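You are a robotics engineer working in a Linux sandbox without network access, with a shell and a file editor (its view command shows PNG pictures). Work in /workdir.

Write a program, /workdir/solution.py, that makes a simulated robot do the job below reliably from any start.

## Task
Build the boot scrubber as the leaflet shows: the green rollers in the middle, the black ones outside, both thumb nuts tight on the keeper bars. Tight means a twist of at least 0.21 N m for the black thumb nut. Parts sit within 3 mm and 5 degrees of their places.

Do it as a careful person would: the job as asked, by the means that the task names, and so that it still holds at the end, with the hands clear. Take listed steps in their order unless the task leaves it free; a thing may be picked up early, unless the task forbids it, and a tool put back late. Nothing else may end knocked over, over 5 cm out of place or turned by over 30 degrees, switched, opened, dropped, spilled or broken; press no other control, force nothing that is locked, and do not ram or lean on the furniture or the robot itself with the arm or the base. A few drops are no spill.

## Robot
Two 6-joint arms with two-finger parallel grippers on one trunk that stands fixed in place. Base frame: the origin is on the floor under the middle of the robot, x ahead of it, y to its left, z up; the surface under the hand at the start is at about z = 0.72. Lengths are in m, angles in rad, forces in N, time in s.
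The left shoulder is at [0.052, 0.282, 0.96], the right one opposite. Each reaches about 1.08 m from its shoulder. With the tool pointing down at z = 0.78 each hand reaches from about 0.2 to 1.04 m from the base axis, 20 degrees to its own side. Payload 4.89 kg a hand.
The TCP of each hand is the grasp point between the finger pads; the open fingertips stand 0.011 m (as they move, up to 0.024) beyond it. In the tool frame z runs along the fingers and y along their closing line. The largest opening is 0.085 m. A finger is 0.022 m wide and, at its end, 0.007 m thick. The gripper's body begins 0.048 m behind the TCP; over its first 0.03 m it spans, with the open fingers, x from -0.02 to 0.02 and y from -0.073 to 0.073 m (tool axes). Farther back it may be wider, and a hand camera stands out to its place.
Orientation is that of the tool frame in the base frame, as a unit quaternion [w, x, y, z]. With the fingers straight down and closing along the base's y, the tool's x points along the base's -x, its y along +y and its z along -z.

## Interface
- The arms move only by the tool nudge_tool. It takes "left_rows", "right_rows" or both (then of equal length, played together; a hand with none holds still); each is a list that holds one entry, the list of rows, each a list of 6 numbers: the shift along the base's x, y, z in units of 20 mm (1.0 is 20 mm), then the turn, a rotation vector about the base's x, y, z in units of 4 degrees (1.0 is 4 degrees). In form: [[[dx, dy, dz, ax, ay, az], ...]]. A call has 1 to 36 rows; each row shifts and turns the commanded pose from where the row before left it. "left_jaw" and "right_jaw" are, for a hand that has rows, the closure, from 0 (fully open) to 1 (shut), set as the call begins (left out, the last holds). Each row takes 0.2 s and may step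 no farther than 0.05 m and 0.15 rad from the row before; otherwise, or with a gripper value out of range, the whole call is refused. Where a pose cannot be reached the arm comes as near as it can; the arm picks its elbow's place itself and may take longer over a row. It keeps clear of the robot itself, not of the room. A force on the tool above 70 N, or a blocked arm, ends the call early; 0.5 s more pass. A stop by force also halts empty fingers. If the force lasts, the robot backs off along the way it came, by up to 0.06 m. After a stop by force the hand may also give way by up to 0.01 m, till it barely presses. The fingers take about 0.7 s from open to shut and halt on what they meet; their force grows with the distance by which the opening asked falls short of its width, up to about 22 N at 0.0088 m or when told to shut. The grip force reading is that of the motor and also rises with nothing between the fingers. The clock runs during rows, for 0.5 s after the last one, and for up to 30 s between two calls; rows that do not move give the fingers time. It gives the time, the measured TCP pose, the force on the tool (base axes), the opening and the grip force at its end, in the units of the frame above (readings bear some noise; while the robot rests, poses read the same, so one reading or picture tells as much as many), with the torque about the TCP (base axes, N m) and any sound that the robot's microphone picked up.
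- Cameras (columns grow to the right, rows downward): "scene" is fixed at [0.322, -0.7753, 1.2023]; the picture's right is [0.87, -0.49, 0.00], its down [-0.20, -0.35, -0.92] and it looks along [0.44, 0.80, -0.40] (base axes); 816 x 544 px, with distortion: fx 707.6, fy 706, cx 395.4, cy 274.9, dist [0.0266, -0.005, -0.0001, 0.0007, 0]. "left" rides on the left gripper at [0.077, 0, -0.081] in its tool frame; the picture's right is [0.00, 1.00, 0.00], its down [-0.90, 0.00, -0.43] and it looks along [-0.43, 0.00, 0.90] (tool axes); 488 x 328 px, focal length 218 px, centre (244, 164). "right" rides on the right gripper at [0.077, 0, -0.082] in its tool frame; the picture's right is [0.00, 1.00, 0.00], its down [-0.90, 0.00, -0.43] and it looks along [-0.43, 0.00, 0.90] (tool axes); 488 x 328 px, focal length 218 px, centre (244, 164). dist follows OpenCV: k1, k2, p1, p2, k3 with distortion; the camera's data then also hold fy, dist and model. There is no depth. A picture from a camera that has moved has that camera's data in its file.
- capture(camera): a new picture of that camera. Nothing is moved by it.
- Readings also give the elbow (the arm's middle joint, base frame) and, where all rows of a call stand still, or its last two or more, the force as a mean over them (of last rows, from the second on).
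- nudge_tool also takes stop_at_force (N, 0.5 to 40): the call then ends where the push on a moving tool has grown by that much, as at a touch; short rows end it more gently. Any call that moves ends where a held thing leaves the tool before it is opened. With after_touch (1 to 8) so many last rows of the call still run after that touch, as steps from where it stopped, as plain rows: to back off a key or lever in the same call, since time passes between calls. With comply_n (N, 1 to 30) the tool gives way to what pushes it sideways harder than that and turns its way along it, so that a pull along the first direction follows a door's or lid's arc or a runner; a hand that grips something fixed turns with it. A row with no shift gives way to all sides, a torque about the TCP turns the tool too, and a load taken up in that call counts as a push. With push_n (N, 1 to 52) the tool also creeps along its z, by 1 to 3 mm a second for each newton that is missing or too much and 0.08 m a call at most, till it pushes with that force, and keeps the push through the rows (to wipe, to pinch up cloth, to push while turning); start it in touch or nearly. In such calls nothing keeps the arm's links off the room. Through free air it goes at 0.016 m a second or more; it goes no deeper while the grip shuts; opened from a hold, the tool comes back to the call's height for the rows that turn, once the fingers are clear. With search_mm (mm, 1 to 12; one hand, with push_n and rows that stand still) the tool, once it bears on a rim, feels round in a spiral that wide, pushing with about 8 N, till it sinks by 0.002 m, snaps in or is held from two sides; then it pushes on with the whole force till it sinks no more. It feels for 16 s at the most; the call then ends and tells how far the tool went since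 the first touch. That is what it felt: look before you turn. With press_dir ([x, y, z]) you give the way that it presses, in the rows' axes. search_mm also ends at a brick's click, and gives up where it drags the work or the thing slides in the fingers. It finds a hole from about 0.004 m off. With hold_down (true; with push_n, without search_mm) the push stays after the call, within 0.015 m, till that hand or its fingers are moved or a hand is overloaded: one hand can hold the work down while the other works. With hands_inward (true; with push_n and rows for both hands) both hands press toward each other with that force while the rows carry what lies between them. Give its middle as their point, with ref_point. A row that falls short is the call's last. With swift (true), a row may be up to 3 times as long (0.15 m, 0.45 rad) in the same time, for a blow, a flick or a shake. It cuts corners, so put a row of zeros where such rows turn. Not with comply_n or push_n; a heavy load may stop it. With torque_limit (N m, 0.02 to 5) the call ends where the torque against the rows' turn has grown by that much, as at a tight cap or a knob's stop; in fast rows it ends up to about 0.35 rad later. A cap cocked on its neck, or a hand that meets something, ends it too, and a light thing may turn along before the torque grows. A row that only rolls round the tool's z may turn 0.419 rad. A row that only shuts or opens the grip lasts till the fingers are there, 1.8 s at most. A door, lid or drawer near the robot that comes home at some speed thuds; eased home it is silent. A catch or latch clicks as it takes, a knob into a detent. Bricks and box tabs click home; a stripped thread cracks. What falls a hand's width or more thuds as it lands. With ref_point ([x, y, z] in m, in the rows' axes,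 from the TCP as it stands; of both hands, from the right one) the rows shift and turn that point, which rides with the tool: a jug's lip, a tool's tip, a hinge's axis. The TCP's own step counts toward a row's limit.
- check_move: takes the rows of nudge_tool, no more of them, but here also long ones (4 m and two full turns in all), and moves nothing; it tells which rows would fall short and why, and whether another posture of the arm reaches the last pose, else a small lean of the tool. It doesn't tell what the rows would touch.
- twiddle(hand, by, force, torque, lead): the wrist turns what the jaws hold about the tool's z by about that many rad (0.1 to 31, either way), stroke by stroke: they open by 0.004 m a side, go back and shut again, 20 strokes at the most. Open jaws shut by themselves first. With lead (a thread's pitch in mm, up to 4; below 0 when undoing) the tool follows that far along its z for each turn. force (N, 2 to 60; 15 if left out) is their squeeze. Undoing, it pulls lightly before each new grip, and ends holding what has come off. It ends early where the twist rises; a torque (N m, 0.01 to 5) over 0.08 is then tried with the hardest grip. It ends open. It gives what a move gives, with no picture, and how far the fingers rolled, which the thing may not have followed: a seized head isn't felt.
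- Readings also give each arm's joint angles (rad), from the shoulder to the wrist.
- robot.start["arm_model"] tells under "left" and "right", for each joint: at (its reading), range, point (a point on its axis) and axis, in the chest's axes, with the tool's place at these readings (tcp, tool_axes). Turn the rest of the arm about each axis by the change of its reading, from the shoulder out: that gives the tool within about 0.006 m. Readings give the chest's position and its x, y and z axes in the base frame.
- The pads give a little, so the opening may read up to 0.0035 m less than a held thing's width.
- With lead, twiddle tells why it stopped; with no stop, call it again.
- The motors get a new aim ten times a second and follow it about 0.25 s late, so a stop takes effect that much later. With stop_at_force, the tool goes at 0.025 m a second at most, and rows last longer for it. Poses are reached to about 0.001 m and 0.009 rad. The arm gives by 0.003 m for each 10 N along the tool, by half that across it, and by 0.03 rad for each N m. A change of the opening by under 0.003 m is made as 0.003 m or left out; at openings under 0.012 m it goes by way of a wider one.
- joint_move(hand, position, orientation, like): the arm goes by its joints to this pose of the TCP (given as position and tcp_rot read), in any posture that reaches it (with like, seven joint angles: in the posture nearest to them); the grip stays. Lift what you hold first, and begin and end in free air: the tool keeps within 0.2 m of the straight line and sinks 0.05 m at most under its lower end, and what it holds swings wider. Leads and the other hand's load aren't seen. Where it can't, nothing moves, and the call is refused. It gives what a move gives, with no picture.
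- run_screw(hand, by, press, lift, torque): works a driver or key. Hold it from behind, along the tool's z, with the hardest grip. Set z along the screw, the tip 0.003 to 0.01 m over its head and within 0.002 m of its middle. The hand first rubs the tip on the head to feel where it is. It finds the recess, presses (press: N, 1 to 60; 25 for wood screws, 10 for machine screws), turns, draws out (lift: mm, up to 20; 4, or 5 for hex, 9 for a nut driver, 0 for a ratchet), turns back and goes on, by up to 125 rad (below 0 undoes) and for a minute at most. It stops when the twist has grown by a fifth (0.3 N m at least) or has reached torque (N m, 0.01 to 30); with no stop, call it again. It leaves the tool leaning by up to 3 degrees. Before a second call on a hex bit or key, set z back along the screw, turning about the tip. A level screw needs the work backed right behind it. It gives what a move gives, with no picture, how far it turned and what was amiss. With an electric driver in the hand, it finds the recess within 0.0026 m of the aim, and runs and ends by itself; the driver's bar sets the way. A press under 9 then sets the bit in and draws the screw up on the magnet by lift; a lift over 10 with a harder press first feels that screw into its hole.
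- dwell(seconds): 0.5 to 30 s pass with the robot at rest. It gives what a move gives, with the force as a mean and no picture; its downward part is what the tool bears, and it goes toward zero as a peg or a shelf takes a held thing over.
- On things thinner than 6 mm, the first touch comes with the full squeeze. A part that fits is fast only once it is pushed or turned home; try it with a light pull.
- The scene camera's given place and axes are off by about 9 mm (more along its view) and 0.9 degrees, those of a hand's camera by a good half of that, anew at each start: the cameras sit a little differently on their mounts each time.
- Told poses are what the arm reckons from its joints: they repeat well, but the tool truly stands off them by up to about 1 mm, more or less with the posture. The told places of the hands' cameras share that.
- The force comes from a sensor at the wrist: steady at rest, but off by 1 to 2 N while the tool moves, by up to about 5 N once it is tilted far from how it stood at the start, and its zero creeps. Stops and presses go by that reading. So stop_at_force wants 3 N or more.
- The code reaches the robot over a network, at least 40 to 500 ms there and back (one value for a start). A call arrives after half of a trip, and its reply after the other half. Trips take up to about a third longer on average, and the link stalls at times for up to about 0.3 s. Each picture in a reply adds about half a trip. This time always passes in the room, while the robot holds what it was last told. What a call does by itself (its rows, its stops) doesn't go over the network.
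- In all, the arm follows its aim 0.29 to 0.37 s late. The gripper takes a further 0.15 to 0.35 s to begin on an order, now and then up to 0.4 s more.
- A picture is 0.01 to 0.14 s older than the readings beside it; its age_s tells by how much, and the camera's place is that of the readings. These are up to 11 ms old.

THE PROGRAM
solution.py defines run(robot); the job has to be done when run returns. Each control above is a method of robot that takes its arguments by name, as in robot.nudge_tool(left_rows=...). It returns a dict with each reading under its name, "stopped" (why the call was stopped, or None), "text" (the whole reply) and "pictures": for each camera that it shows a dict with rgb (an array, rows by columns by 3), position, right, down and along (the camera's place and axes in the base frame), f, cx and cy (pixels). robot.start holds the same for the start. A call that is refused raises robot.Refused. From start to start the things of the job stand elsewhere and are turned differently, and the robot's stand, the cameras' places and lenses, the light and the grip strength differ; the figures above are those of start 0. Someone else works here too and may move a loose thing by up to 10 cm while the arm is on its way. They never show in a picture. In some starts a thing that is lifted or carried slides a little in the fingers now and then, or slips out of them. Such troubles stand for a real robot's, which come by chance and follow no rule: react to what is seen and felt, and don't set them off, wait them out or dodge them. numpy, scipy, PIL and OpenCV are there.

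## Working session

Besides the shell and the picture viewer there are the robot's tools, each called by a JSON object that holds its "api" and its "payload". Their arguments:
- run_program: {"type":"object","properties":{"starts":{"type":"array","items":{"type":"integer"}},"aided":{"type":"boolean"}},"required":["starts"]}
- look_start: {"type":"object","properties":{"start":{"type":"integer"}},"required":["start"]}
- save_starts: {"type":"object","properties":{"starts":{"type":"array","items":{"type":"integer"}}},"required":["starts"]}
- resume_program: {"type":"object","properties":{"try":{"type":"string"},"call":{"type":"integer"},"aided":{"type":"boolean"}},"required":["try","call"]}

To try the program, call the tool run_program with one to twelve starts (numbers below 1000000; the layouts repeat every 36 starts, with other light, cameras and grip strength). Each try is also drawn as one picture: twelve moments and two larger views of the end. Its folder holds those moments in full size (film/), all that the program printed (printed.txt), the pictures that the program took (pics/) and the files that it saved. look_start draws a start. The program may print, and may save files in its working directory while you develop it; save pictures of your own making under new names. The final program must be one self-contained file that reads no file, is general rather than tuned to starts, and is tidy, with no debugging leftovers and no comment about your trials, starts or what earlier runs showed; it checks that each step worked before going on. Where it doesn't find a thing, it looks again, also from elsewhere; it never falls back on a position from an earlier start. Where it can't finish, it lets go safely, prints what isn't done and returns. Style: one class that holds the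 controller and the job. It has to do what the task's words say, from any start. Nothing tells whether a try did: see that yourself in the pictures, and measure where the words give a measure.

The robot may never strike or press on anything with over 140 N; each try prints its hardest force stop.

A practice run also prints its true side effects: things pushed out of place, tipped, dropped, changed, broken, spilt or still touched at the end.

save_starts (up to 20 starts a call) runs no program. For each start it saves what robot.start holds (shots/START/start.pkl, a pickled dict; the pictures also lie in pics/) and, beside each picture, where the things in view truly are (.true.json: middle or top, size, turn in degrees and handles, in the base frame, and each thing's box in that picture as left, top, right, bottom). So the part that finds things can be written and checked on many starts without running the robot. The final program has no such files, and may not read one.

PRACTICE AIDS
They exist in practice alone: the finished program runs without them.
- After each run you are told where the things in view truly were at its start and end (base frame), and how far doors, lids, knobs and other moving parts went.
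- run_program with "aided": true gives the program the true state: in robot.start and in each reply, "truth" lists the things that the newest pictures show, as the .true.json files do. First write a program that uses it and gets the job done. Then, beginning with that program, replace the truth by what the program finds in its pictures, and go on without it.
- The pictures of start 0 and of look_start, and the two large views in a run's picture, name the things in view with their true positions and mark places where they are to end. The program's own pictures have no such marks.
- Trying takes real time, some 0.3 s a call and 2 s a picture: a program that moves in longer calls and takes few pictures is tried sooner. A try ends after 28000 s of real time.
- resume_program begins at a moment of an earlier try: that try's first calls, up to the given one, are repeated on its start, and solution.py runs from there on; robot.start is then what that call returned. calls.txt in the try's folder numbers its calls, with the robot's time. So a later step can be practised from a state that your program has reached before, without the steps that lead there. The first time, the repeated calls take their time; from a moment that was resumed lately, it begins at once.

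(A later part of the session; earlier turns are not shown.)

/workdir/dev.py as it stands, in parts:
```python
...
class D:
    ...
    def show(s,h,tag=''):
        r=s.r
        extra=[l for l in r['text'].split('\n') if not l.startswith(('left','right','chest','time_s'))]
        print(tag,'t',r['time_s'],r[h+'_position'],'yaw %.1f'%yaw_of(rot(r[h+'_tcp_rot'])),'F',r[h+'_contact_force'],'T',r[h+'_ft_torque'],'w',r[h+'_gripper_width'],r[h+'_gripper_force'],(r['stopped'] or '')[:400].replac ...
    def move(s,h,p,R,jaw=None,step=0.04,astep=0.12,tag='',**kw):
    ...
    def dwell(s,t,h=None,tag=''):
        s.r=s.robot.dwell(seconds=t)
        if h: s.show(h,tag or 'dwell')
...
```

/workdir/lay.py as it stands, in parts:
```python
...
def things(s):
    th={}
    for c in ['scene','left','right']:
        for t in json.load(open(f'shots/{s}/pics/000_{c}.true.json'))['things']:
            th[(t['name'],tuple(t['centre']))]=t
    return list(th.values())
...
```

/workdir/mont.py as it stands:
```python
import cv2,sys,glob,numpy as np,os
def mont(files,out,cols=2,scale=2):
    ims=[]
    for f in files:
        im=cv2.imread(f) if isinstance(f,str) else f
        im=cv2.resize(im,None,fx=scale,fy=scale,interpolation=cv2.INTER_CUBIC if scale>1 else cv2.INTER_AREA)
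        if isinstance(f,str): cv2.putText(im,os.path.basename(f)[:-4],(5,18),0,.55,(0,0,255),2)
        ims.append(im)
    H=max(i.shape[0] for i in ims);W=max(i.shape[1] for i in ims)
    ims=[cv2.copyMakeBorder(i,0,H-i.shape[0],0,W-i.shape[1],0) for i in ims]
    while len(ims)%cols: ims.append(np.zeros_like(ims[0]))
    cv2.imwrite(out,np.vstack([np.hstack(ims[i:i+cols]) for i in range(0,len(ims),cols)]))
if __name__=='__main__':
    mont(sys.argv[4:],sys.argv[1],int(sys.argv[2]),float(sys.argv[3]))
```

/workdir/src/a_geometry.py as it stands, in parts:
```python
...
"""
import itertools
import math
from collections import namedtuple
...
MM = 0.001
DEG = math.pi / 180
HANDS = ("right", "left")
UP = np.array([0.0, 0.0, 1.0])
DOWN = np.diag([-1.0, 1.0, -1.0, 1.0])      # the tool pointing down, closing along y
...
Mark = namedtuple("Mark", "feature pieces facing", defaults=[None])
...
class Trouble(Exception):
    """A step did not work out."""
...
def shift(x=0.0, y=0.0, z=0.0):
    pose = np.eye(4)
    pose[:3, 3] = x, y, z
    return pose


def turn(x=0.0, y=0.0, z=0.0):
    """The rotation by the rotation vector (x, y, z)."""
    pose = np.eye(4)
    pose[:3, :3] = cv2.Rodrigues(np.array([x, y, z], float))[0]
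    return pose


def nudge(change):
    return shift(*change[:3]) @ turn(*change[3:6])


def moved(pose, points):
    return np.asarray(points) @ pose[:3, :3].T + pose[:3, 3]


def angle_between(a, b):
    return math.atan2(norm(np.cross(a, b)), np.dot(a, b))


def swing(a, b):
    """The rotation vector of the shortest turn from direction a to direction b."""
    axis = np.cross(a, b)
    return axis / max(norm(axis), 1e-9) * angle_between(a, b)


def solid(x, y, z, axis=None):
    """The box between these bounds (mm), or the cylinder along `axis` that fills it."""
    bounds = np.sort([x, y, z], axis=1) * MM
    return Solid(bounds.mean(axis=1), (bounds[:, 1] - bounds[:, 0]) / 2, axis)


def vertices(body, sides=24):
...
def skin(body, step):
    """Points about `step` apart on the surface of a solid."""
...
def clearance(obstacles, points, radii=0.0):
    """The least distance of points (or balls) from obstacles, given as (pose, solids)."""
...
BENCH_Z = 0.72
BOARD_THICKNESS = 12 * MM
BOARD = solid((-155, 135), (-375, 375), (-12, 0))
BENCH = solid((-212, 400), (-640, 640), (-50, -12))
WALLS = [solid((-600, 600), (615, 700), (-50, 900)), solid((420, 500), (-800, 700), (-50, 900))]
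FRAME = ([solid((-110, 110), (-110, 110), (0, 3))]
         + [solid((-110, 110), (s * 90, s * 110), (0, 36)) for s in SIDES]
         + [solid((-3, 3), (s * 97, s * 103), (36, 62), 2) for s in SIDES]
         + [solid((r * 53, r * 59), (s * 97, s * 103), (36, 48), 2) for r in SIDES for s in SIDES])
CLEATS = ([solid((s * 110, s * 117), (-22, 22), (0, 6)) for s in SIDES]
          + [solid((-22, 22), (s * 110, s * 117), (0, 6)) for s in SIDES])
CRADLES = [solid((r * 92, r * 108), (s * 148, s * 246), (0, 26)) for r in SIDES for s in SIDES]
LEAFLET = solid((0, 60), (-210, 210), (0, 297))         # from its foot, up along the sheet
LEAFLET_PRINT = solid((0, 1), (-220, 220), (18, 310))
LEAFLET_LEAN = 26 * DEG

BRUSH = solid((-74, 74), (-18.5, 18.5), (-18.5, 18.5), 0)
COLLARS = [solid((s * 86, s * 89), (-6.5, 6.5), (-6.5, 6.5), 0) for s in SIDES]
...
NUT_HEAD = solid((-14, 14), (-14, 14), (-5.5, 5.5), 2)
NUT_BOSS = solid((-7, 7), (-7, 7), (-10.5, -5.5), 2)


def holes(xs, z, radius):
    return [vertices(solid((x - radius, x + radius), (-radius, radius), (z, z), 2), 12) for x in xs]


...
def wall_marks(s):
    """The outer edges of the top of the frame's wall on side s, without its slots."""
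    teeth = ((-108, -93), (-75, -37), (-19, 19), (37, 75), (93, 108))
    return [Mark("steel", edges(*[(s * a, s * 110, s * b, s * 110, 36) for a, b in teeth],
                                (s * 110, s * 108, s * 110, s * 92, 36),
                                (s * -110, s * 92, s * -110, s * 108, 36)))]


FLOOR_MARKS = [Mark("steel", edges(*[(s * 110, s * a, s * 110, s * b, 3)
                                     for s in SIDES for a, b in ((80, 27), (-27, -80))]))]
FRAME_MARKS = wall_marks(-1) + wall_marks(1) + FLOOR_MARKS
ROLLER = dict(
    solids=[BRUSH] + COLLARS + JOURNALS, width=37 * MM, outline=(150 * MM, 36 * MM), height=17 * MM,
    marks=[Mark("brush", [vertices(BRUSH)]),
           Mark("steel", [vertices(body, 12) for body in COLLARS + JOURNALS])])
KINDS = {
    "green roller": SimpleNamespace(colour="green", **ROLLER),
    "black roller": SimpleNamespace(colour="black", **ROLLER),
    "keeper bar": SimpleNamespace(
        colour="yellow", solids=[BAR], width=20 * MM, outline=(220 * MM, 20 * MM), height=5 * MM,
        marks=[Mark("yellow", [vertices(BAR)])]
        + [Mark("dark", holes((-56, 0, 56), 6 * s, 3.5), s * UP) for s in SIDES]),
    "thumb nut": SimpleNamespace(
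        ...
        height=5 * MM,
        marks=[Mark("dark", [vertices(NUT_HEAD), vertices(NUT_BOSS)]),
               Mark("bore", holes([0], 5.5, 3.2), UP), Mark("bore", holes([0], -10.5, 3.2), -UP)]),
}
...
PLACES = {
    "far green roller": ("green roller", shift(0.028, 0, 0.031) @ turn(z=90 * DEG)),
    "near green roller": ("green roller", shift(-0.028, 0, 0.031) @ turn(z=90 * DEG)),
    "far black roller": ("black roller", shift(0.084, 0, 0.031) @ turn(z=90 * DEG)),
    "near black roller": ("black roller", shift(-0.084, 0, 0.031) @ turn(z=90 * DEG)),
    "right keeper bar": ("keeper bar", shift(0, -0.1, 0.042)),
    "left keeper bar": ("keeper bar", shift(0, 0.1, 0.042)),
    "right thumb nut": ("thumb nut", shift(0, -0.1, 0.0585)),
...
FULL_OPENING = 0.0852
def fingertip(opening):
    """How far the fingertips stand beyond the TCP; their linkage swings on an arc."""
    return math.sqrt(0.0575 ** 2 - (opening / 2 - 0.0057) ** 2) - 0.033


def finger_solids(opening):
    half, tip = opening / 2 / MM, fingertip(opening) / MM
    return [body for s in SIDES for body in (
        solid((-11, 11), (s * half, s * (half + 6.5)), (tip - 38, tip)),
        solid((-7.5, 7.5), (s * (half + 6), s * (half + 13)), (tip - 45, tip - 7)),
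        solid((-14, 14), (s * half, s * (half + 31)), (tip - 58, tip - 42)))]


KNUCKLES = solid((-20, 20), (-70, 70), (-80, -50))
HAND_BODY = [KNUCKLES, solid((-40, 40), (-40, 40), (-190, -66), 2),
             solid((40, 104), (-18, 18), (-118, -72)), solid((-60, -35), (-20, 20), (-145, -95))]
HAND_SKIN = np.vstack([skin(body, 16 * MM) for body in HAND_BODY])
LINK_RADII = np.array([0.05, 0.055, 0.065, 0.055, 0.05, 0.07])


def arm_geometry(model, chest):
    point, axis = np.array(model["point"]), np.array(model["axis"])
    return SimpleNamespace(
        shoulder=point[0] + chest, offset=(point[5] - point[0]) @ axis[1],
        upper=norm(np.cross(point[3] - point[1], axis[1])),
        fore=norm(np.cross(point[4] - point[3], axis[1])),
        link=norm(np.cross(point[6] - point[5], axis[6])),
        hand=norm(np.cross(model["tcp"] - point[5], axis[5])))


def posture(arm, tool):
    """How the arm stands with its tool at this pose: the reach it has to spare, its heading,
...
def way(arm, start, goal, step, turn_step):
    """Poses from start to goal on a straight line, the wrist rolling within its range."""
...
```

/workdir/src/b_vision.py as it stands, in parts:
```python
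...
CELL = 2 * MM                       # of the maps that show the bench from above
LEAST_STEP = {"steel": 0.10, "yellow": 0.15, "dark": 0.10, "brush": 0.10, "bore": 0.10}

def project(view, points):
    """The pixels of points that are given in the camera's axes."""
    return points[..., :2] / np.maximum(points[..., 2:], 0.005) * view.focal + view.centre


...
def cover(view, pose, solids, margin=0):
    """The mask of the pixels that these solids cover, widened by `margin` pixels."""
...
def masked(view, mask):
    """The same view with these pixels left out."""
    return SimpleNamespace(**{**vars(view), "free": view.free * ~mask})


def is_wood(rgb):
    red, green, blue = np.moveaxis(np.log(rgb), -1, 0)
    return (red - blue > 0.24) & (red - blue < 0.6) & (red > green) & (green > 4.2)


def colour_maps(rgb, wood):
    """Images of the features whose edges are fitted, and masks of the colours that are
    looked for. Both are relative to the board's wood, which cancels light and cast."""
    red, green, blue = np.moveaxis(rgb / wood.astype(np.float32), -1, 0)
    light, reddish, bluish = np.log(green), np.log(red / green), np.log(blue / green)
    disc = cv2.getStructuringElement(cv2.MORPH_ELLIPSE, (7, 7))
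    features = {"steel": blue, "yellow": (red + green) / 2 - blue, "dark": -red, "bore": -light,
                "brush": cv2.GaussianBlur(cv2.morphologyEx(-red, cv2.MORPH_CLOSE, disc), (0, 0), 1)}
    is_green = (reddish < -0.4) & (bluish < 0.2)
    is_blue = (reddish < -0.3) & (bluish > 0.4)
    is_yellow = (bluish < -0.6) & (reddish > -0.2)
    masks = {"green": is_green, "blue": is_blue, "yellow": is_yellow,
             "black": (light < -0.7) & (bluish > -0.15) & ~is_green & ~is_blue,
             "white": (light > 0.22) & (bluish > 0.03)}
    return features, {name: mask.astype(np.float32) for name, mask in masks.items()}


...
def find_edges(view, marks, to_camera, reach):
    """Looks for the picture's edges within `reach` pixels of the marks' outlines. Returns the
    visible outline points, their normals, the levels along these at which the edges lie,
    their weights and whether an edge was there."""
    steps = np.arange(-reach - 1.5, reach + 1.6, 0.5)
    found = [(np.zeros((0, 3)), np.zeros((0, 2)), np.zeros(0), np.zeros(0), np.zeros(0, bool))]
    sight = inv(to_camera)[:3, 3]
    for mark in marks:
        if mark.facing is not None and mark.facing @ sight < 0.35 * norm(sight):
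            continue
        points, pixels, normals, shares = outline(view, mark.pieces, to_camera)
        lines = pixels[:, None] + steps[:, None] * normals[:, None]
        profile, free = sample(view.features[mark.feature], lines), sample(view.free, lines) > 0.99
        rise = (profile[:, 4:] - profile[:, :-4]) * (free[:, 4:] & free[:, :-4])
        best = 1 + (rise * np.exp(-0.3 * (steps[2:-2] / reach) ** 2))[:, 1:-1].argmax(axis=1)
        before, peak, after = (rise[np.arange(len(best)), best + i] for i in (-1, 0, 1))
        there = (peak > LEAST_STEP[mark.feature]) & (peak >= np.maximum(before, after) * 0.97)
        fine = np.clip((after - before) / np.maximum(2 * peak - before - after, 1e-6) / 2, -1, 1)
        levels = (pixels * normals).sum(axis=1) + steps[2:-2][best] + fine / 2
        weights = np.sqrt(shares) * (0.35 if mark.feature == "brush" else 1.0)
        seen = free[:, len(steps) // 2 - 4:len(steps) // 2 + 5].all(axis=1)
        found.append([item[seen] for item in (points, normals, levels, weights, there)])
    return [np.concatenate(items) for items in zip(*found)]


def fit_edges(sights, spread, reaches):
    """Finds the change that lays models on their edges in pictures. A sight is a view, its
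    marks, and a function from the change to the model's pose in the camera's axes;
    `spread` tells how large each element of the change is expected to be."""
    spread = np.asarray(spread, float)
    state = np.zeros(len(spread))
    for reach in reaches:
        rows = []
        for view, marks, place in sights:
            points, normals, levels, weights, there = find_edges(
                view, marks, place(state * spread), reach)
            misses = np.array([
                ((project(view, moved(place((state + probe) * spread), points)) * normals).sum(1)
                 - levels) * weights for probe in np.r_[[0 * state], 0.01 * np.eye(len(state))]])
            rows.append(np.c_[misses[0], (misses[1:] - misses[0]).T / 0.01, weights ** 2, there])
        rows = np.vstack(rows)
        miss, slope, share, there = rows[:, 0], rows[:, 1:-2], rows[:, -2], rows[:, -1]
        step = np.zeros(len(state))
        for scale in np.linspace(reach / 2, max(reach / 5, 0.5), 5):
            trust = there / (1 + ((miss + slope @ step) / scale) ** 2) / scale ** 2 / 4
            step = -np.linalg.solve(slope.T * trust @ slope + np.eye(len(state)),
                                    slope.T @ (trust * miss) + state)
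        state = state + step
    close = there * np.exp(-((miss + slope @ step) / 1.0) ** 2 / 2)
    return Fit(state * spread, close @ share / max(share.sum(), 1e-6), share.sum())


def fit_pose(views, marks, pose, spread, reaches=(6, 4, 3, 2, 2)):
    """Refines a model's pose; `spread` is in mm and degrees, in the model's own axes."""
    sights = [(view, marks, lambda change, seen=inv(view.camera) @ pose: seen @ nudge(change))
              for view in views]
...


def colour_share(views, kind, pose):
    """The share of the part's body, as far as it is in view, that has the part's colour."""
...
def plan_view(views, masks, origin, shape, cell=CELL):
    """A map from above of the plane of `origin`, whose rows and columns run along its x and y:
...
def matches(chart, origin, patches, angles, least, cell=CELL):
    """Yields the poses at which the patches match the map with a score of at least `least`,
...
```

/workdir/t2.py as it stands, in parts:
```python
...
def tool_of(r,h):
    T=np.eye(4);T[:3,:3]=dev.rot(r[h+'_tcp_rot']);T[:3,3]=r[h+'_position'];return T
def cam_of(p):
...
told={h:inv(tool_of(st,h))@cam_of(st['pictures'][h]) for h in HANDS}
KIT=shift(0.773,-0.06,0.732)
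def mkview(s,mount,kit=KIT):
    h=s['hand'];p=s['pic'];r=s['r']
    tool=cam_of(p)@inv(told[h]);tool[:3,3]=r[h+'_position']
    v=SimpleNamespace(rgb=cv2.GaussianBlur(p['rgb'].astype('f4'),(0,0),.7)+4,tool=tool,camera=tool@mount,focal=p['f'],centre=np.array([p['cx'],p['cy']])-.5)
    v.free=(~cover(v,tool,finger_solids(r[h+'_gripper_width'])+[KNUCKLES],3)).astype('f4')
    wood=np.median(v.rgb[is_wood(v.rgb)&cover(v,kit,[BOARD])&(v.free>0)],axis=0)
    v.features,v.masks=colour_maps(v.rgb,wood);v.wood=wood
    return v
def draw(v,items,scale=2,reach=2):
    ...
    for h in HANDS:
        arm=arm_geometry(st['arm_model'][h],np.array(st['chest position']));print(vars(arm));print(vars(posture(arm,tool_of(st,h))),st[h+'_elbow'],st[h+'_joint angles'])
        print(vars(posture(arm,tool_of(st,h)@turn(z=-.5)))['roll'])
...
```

View /workdir/view/a.png

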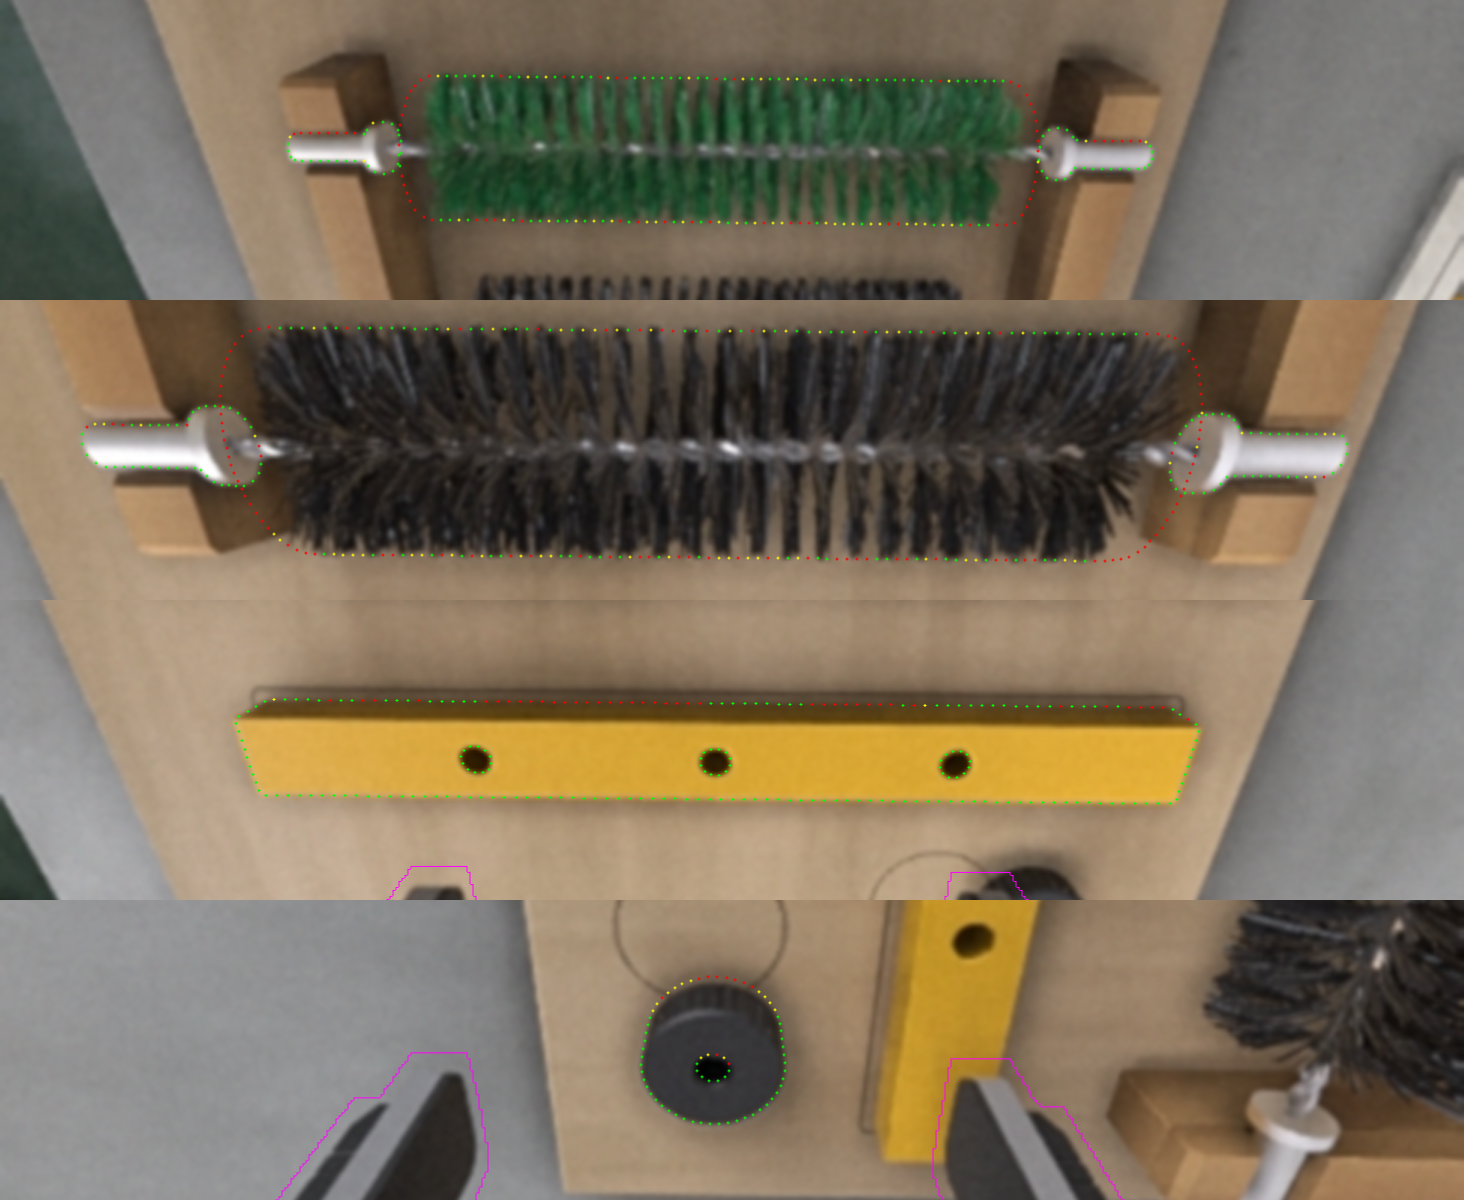

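```bash
cd /workdir && python3 - <<'EOF'
import re
s=open('src/a_geometry.py').read()
s=s.replace('''    teeth = ((-108, -93), (-75, -37), (-19, 19), (37, 75), (93, 108))''','''    teeth = ((-106, -93), (-75, -37), (-19, 19), (37, 75), (93, 106))''')
s=s.replace('''                                (s * 110, s * 108, s * 110, s * 92, 36),
                                (s * -110, s * 92, s * -110, s * 108, 36)))]''','''                                (s * 108.3, s * 108, s * 108.3, s * 92, 36),
                                (s * -108.3, s * 92, s * -108.3, s * 108, 36)))]''')
s=s.replace("(s * 110, s * a, s * 110, s * b, 3)","(s * 109.7, s * a, s * 109.7, s * b, 4)")
s=s.replace("solid((-110, 110), (-110, 110), (0, 3))","solid((-110, 110), (-110, 110), (0, 4))")
s=s.replace("BRUSH = solid((-74, 74)","BRUSH = solid((-69, 69)").replace("outline=(150 * MM, 36 * MM)","outline=(140 * MM, 36 * MM)")
s=s.replace('''NUT_BOSS = solid((-7, 7), (-7, 7), (-10.5, -5.5), 2)
''','''NUT_BOSS = solid((-7, 7), (-7, 7), (-10.5, -5.5), 2)
CHAMFERED_HEAD = np.vstack([vertices(solid((-r, r), (-r, r), (-z, z), 2))
                            for r, z in ((13.9, 4.3), (12.9, 5.4))])
''')
s=s.replace('Mark("dark", [vertices(NUT_HEAD), vertices(NUT_BOSS)])','Mark("dark", [CHAMFERED_HEAD, vertices(NUT_BOSS)])')
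s=s.replace("holes([0], 5.5, 3.2)","holes([0], 5.0, 3.0)").replace("holes([0], -10.5, 3.2)","holes([0], -10.0, 3.0)")
open('src/a_geometry.py','w').write(s)
s=open('src/b_vision.py').read()
s=s.replace('''features = {"steel": blue, "yellow": (red + green) / 2 - blue, "dark": -red, "bore": -light,''','''features = {"steel": blue, "dark": -red, "bore": -light,
                "yellow": (red + green - 2 * blue) / (red + green + 0.6),''')
s=s.replace('"yellow": 0.15','"yellow": 0.07')
open('src/b_vision.py','w').write(s)
EOF
cat src/a_geometry.py src/b_vision.py > prog.py
cat > t3.py <<'EOF'
from t2 import *
import t2
from mont import mont
S=pickle.load(open('runs/004_start0/shots.pkl','rb'))
V=[mkview(S[i],told['right']) for i in range(10)]
k0=KIT
sights=[(v,FRAME_MARKS,lambda c,v=v:inv(v.camera@nudge(c[:6]))@k0@nudge(np.r_[c[6:9],0,0,c[9]])) for v in V]
f=fit_edges(sights,[5*MM]*3+[.6*DEG]*3+[6*MM,6*MM,2*MM,1.5*DEG],(12,8,5,3,2,2));print(f.change*1000,f.match)
m=told['right']@nudge(f.change[:6]);pickle.dump(m,open('m0.pkl','wb'))
v=mkview(S[11],m);print(v.wood,v.rgb[134:146,244])
ims=[]
def crop(v,marks,p,at=None,size=(366,300),sc=4):
    im=draw(v,[(marks,p)],sc);u=project(v,moved(inv(v.camera),p[:3,3] if at is None else at))*sc
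    return cv2.getRectSubPix(im,size,(float(u[0]),float(u[1])))
def truth(s,name,near):
    T=[t for t in s['truth'] if name in t['name']]
    return np.array(min(T,key=lambda t:norm(np.array(t['centre'][:2])-near[:2]))['centre']) if T else np.full(3,np.nan)
S5=pickle.load(open('runs/005_start0/shots.pkl','rb'));S8=pickle.load(open('runs/008_start0/shots.pkl','rb'))
for kind,SS,idx,z in (('green roller',S5,(1,2,3,4),11.5),('black roller',S5,(13,14,15,16),11.5),('keeper bar',S5,(24,25,26,27),19.5),('thumb nut',S8,(1,2,3,4),15.5)):
    for i in idx:
        v=mkview(SS[i],m);P0=v.tool@shift(.002,0,z*MM+.001)@DOWN
        p,f=fit_pose([v],KINDS[kind].marks,P0,(4,.5,2,.3,2,.3))
        t=truth(SS[i],kind.split()[0],p[:3,3])+[0,0,.0025*(kind=='thumb nut')]
        print(kind,i,(p[:3,3]-t)*1000,f.change[3:]/DEG,'%.2f %.0f col %.2f'%(f.match,f.points,colour_share([v],KINDS[kind],p)))
        if i in idx[1:3]: ims.append(crop(v,KINDS[kind].marks,p,moved(p,[-.075,0,0]) if 'roller' in kind else moved(p,[-.03,0,0]) if 'bar' in kind else None,sc=2 if 'bar' in kind else 4))
S=pickle.load(open('runs/010_start15/shots.pkl','rb'))
for i in (4,5,6,7):
    v=mkview(S[i],told['right'],shift(.723,-.01,.732));P0=shift(.801,-.4025,.734)@turn(x=90*DEG)
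    u=project(v,moved(inv(v.camera),P0[:3,3]));w=v.masks['black'][int(u[1])-40:int(u[1])+40,int(u[0])-40:int(u[0])+40]
    c=np.argwhere(w).mean(0)[::-1]-40;P0=v.camera@shift(*c*.15/218)@inv(v.camera)@P0
    p,f=fit_pose([v],KINDS['thumb nut'].marks,P0,(4,4,4,10,10,0));print(p[:3,3]*1000,p[:3,2],f.match)
    ims.append(crop(v,KINDS['thumb nut'].marks,p,sc=6))
mont(ims,'view/a.png',4,1)
EOF
python3 t3.py
```

```text
[  2.55  -2.91   0.18  -0.76  -1.66 -11.34  -0.17  -0.5   -0.52  -0.25] 0.9337575607582552
[166.6  139.53 112.08] [[164.37 142.3  114.97]
 [163.94 141.73 115.2 ]
 [162.02 139.75 113.22]
 [160.79 137.76 111.18]
 [158.93 135.37 109.72]
 [158.27 133.59 109.99]
 [157.27 132.34 109.65]
 [153.95 130.73 107.64]
 [150.26 129.02 105.12]
 [147.93 126.97 103.23]
 [145.26 124.6  100.88]
 [139.66 118.43  95.96]]
green roller 1 [-0.92  0.13 -1.35] [ 0.   -0.46  0.25] 0.57 72 col 0.91
green roller 2 [-1.38  0.08 -1.89] [-0.   -0.62  0.2 ] 0.61 71 col 0.88
green roller 3 [ 0.01 -0.83 -1.24] [ 0.   -0.04 -0.04] 0.54 72 col 0.93
green roller 4 [ 0.03 -0.73 -1.39] [-0.   -0.11  0.01] 0.44 73 col 0.94
black roller 13 [-0.61  0.1  -1.97] [-0.    0.38  0.27] 0.53 73 col 0.86
black roller 14 [-0.42 -0.44 -1.77] [-0.   -0.59  0.19] 0.56 72 col 0.85
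black roller 15 [ 0.5  -0.62 -2.35] [-0.   -0.35  0.03] 0.58 72 col 0.87
black roller 16 [-0.01 -0.56 -1.78] [0.   0.04 0.23] 0.50 72 col 0.88
keeper bar 24 [-0.89  0.5   0.13] [-0.01  0.72 -0.16] 0.89 119 col 0.92
keeper bar 25 [ 0.54 -0.3  -1.7 ] [ 0.   -0.35 -0.06] 0.96 117 col 0.88
keeper bar 26 [-0.01 -0.36 -0.04] [ 0.    0.3  -0.08] 0.95 118 col 0.87
keeper bar 27 [-1.09  0.02  0.01] [-0.    0.89 -0.04] 0.88 118 col 0.87
thumb nut 1 [-1.19  0.1   0.52] [-0.02 -0.7  -0.  ] 0.90 37 col 0.93
thumb nut 2 [-0.16 -0.2  -0.16] [-0.04 -0.51 -0.  ] 0.95 38 col 0.89
thumb nut 3 [-0.04  0.65 -0.28] [-0.04 -0.26 -0.  ] 0.95 38 col 0.89
thumb nut 4 [-0.84 -0.36  0.04] [-0.   -0.38  0.  ] 0.98 36 col 0.88
[ 801.91 -399.4   735.31] [-0.01 -1.   -0.04] 0.23708513359131894
[ 803.75 -399.63  733.41] [ 0.05 -1.   -0.  ] 0.8170214296784207
[ 799.14 -400.32  737.69] [-0.02 -0.98 -0.19] 0.5456069437620426
[ 805.37 -395.96  732.04] [-0.03 -0.99 -0.1 ] 0.30826720551357817
```

View /workdir/view/a.png

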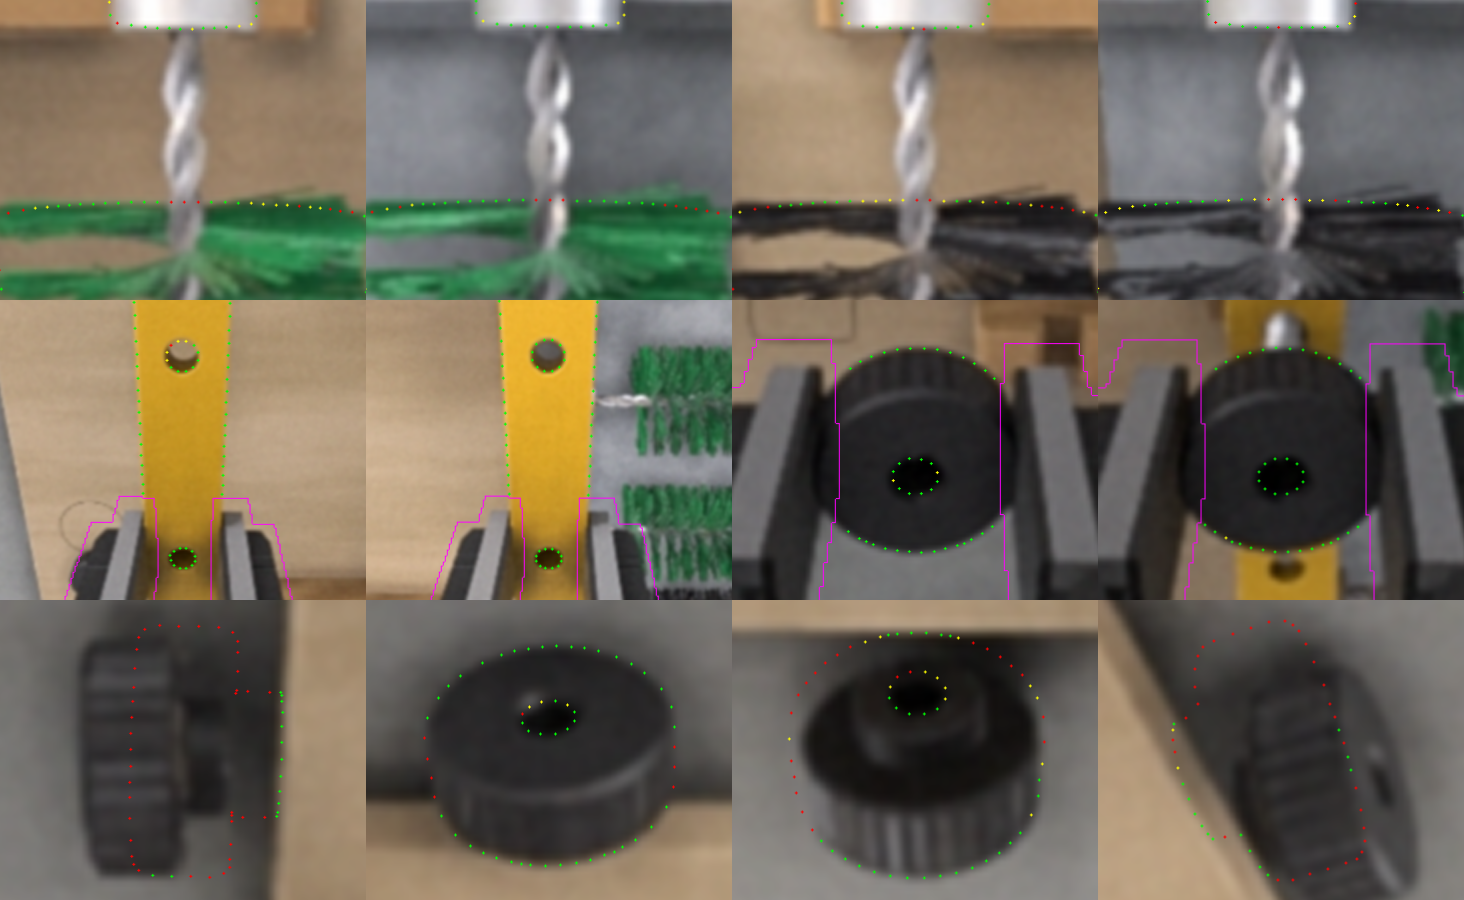

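```bash
cd /workdir && python3 - <<'EOF'
s=open('src/b_vision.py').read()
a=s.index('LEAST_STEP');b=s.index('\n',a)
s=s[:a]+'LEAST_CONTRAST = {"steel": 0.035, "yellow": 0.025, "hole": 0.06, "dark": 0.07, "brush": 0.06}'+s[b:]
a=s.index('    features = {"steel"');b=s.index('    is_green =')
s=s[:a]+'''    yellow = red + green - 2 * blue
    features = {"steel": blue, "dark": -red, "yellow": 1 + yellow / (red + green + 0.6),
                "hole": -1 - np.maximum(yellow, 0),
                "brush": cv2.GaussianBlur(cv2.morphologyEx(-red, cv2.MORPH_CLOSE, disc), (0, 0), 1)}
'''+s[b:]
s=s.replace('''             "black": (light < -0.7) & (bluish > -0.15) & ~is_green & ~is_blue,''','''             "black": np.clip((0.62 - green) / 0.26, 0, 1) * (bluish > -0.15) * ~is_green * ~is_blue,''')
a=s.index('        rise = (profile');b=s.index('        weights = np.sqrt(shares)')
s=s[:a]+'''        rise = profile[:, 4:] - profile[:, :-4]
        contrast = (rise / np.abs(profile[:, 4:] + profile[:, :-4] + 1e-6))[:, 1:-1]
        before, peak, after = rise[:, :-2], rise[:, 1:-1], rise[:, 2:]
        is_edge = ((peak >= before) & (peak > after) & free[:, 5:-1] & free[:, 1:-5]
                   & (contrast > LEAST_CONTRAST[mark.feature]))
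        merit = is_edge * contrast * np.exp(-0.7 * (steps[3:-3] / reach) ** 2)
        best = (np.arange(len(points)), merit.argmax(axis=1))
        there = is_edge[best]
        fine = (after - before)[best] / np.maximum((2 * peak - before - after)[best], 1e-6) / 2
        levels = (pixels * normals).sum(axis=1) + there * (steps[3:-3][best[1]] + fine / 2)
'''+s[b:]
open('src/b_vision.py','w').write(s)
s=open('src/a_geometry.py').read()
s=s.replace('Mark("dark", holes((-56','Mark("hole", holes((-56').replace('Mark("bore"','Mark("dark"')
s=s.replace('marks=[Mark("brush", [vertices(BRUSH)]),','marks=[Mark("brush", [vertices(BRUSH) * (1, 0.97, 0.97)]),')
s=s.replace("import itertools\n","import functools\nimport itertools\n")
s=s.replace('''LINK_RADII =''','''LINK_RADII =''')
s=s.replace('''def arm_geometry(model, chest):''','''@functools.lru_cache(maxsize=None)
def hand_skin(opening_mm):
    fingers = finger_solids(min(opening_mm * MM, FULL_OPENING))
    return np.vstack([skin(body, 8 * MM) for body in fingers]
                     + [skin(body, 16 * MM) for body in HAND_BODY])


def arm_geometry(model, chest):''')
s=s.replace("HAND_SKIN = np.vstack([skin(body, 16 * MM) for body in HAND_BODY])\n","")
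open('src/a_geometry.py','w').write(s)
EOF
cat > src/c_grips.py <<'EOF'
# ------------------------------------------------------------------------------- grips

Grip = namedtuple("Grip", "cost pose width")        # the tool's pose in the part's axes
Option = namedtuple("Option", "cost tool opening note", defaults=[None])
NO_OPTION = Option(math.inf, None, None)


def grips(width, offsets, pitches, depths, roll=0.0):
    """Grips across the part's y. The offset along its x (mm), the tool's pitch (degrees) and
    how far the fingertips pass its middle (mm) each come as {value: cost}."""
    return [Grip(a + b + c, turn(x=roll) @ shift(x=offset * MM) @ turn(y=pitch * DEG)
                 @ shift(z=fingertip(width) - depth * MM) @ DOWN, width)
            for offset, a in offsets.items() for pitch, b in pitches.items()
            for depth, c in depths.items()]


def both_signs(costs):
    return {sign * value: cost for value, cost in costs.items() for sign in SIDES}


def seating_grips(kind):
    """The grips in which a part can go to its place. A roller is held toward the end on the
    camera's side, so that the camera sees that end's collar."""
    width = KINDS[kind].width
    if kind == "thumb nut":
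        return grips(width, {0: 0}, both_signs({0: 0, 8: 1, 15: 3}), {6: 0, 3.5: 2})
    if kind == "keeper bar":
        return grips(width, both_signs({0: 0, 20: 2, 40: 5}), both_signs({0: 0, 10: 1, 20: 3}),
                     {3.5: 0, 1.5: 2.5})
    return grips(width, {-22: 0, -36: 0.8, -50: 3}, both_signs({0: 0, 10: 1, 20: 3}),
                 {11: 0, 7: 1, 4: 4})


def shifting_grips(kind):
    """The wider choice of grips in which a part can be laid down elsewhere."""
    width = KINDS[kind].width
    if kind == "thumb nut":
        pitches = {0: 0, 15: 0, 25: 0, 35: 0, 45: 0, 55: 0, 70: 0, 90: 0, 110: 0, 135: 0}
        return grips(width, {0: 0}, both_signs(pitches), {6: 0, 3.5: 1, 1: 4})
    offsets = both_signs({0: 0, 25: 0.5, 50: 3, 75: 8})
    pitches = both_signs({0: 0, 12: 0.5, 24: 1})
    if kind == "keeper bar":
        on_side = [grip for s in SIDES for grip in
                   grips(12 * MM, offsets, {0: 0}, {1: 1, -2: 0, -4: 2}, s * 90 * DEG)]
        return grips(width, offsets, pitches, {3.5: 0, 1: 2.5}) + on_side
    return grips(width, both_signs({0: 0, 25: 0.5, 50: 2}), pitches, {11: 0, 7: 1, 3: 4})


def spins(kind):
    """Turns of a part in itself, which change nothing about it."""
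    if kind == "thumb nut":
        return [turn(z=angle * DEG) for angle in range(0, 360, 15)]
    rolls = [0] if kind == "keeper bar" else range(-36, 37, 6)
    return [turn(z=flip) @ turn(x=roll * DEG) for flip in (0, math.pi) for roll in rolls]


def tidied(kind, pose, ahead):
    """The same pose of a part, with its axes chosen as level and upright as its shape allows."""
    x, y, z = pose[:3, :3].T
    if kind == "thumb nut":
        y = np.cross(z, ahead) if abs(z[2]) > 0.99 else np.cross(UP, z)
        x = np.cross(y / norm(y), z)
    elif kind == "keeper bar":
        z = z if z[2] > 0 else -z
    else:
        z = UP - x[2] * x
        z = z / norm(z)
    result = pose.copy()
    result[:3, :3] = np.c_[x, np.cross(z, x), z]
    return result


def attitudes(kind):
    """The ways in which a part may lie that its outline from above doesn't tell apart."""
    if kind == "thumb nut":
        return [turn(), turn(x=math.pi)] + [turn(z=azimuth * DEG) @ turn(y=tilt * DEG)
                                            for tilt in (28, 58, 90, 125)
                                            for azimuth in range(0, 360, 45)]
    rolls = (0, 45, 90, 135) if kind == "keeper bar" else (0,)
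    return [shift(z=rise) @ turn(y=pitch * DEG) @ turn(x=roll * DEG)
            for rise in (0, -10 * MM, 12 * MM, 30 * MM) for pitch in (0, -7, 7) for roll in rolls]


def resting_spots(kind):
    """Where on the board a part can be laid down, as (cost, pose in the kit's axes). It may be
    let go at a slant from which it falls flat; a nut on its head is first stood on edge."""
    if kind == "thumb nut":
        spots = [(x, s * y) for s in SIDES for x in (-0.09, -0.03, 0.03) for y in (0.2, 0.28, 0.33)]
        slants = ((0, 0, 10.5), (3, 12, 11.8), (3, -12, 11.8), (30, 90, 14), (30, -90, 14))
        return [(cost, shift(x, y, z * MM) @ turn(z=yaw * DEG) @ turn(y=slant * DEG))
                for x, y in spots for cost, slant, z in slants for yaw in range(0, 360, 45)]
    if kind == "keeper bar":
        spots = [shift(-0.02, s * y) for s in SIDES for y in (0.275, 0.295, 0.32, 0.345)]
        spots += [shift(-0.137, y) @ turn(z=90 * DEG) for y in (-0.15, 0, 0.15)]
        slants = ((0, 0, 6), (5, 42, 11.5), (5, -42, 11.5))
        return [(cost, spot @ shift(z=z * MM) @ turn(z=flip) @ turn(x=slant * DEG))
                for spot in spots for cost, slant, z in slants for flip in (0, math.pi)]
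    return [(0, shift(0, s * y, 0.0215) @ turn(z=flip))
            for s in SIDES for y in (0.166, 0.228) for flip in (0, math.pi)]


EOF
cat > src/d_job.py <<'EOF'
# ----------------------------------------------------------------------------- the job

PARKED = {"right": shift(0.45, -0.31, 1.03) @ DOWN, "left": shift(0.45, 0.31, 1.03) @ DOWN}
THREAD_LENGTH = 6 * MM          # that a nut runs down, after sliding onto its stud
LEAST_TWIST = 0.21              # N m, for a tight nut
AIMED_TWIST = 0.30


class ScrubberBuilder:
    """Controls the robot and takes it through the leaflet's steps."""

    def __init__(self, robot):
        self.robot = robot
        self.state = robot.start
        chest = np.array(self.state["chest position"])
        self.arms = {h: arm_geometry(self.state["arm_model"][h], chest) for h in HANDS}
        self.told_mounts = {h: inv(self.tool(h)) @ self.told_camera(self.state["pictures"][h])
                            for h in HANDS}
        self.mounts = dict(self.told_mounts)    # the cameras' poses in the tools' axes
        self.woods = {h: np.array([170.0, 142.0, 115.0]) for h in HANDS}
        self.kit = None
        self.kits = {}                          # the kit's pose as each calibrated hand has it
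        self.hand = None                        # the one at work; the other is parked
        self.held = None
        self.loose = []
        self.leaflet = None
        self.cloth = []
        self.fitted = set()
        self.twists = {}

    # ---- readings and plain moves

    def tool(self, hand=None):
        hand = hand or self.hand
        w, x, y, z = self.state[hand + "_tcp_rot"]
        pose = shift(*self.state[hand + "_position"])
        pose[:3, :3] = Rotation.from_quat([x, y, z, w]).as_matrix()
        return pose

    def opening(self, hand=None):
        return self.state[(hand or self.hand) + "_gripper_width"]

    def play(self, rows, opening=None, **options):
        """Plays rows on the working hand and returns why they were stopped, if they were."""
        if opening is not None:
            options[self.hand + "_jaw"] = float(np.clip(1 - opening / FULL_OPENING, 0, 1))
        for first in range(0, len(rows), 36):
            options[self.hand + "_rows"] = [np.asarray(rows[first:first + 36], float).tolist()]
            self.state = self.robot.nudge_tool(**options)
            if self.state["stopped"]:
                return self.state["stopped"]
        return None

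    def move(self, goal, step=0.035, turn_step=0.12, **options):
        poses = way(self.arms[self.hand], self.tool(), goal, step, turn_step)
        rows = [np.r_[(b[:3, 3] - a[:3, 3]) / 0.02,
                      cv2.Rodrigues(b[:3, :3] @ a[:3, :3].T)[0].ravel() / (4 * DEG)]
                for a, b in zip(poses, poses[1:])]
        return self.play(rows, **options)

    def go(self, goal, **options):
        """A move through free air, which has to arrive."""
        stopped = self.move(goal, **options)
        if stopped or norm(self.tool()[:3, 3] - goal[:3, 3]) > 8 * MM:
            raise Trouble(f"the {self.hand} hand did not arrive: {stopped}")
        self.check_hold()

    def go_exactly(self, goal):
        for _ in range(4):
            miss = inv(self.tool()) @ goal
            if norm(miss[:3, 3]) < 0.35 * MM and norm(cv2.Rodrigues(miss[:3, :3])[0]) < 0.004:
                return
            self.go(goal, step=0.015)

    def set_opening(self, opening):
        self.play([np.zeros(6)], opening)

    def check_hold(self):
        if self.held and self.opening() < self.held.width - 5 * MM:
            kind, self.held = self.held.kind, None
            raise Trouble(f"the {kind} slipped out of the fingers")

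    # ---- keeping clear

    def obstacles(self, but=None):
        """Two lists of (pose, solids): what things lie on, and everything else."""
        others = [(self.kit, FRAME + CLEATS + CRADLES + WALLS + self.cloth),
                  (self.kit @ shift(0.19, 0, -0.012) @ turn(y=LEAFLET_LEAN)
                   if self.leaflet is None else self.leaflet, [LEAFLET])]
        others += [(self.kit @ PLACES[name][1], KINDS[PLACES[name][0]].solids)
                   for name in self.fitted]
        others += [(part.pose, KINDS[part.kind].solids) for part in self.loose if part is not but]
        return [(self.kit, [BOARD, BENCH])], others

    def reach_cost(self, hand, tool):
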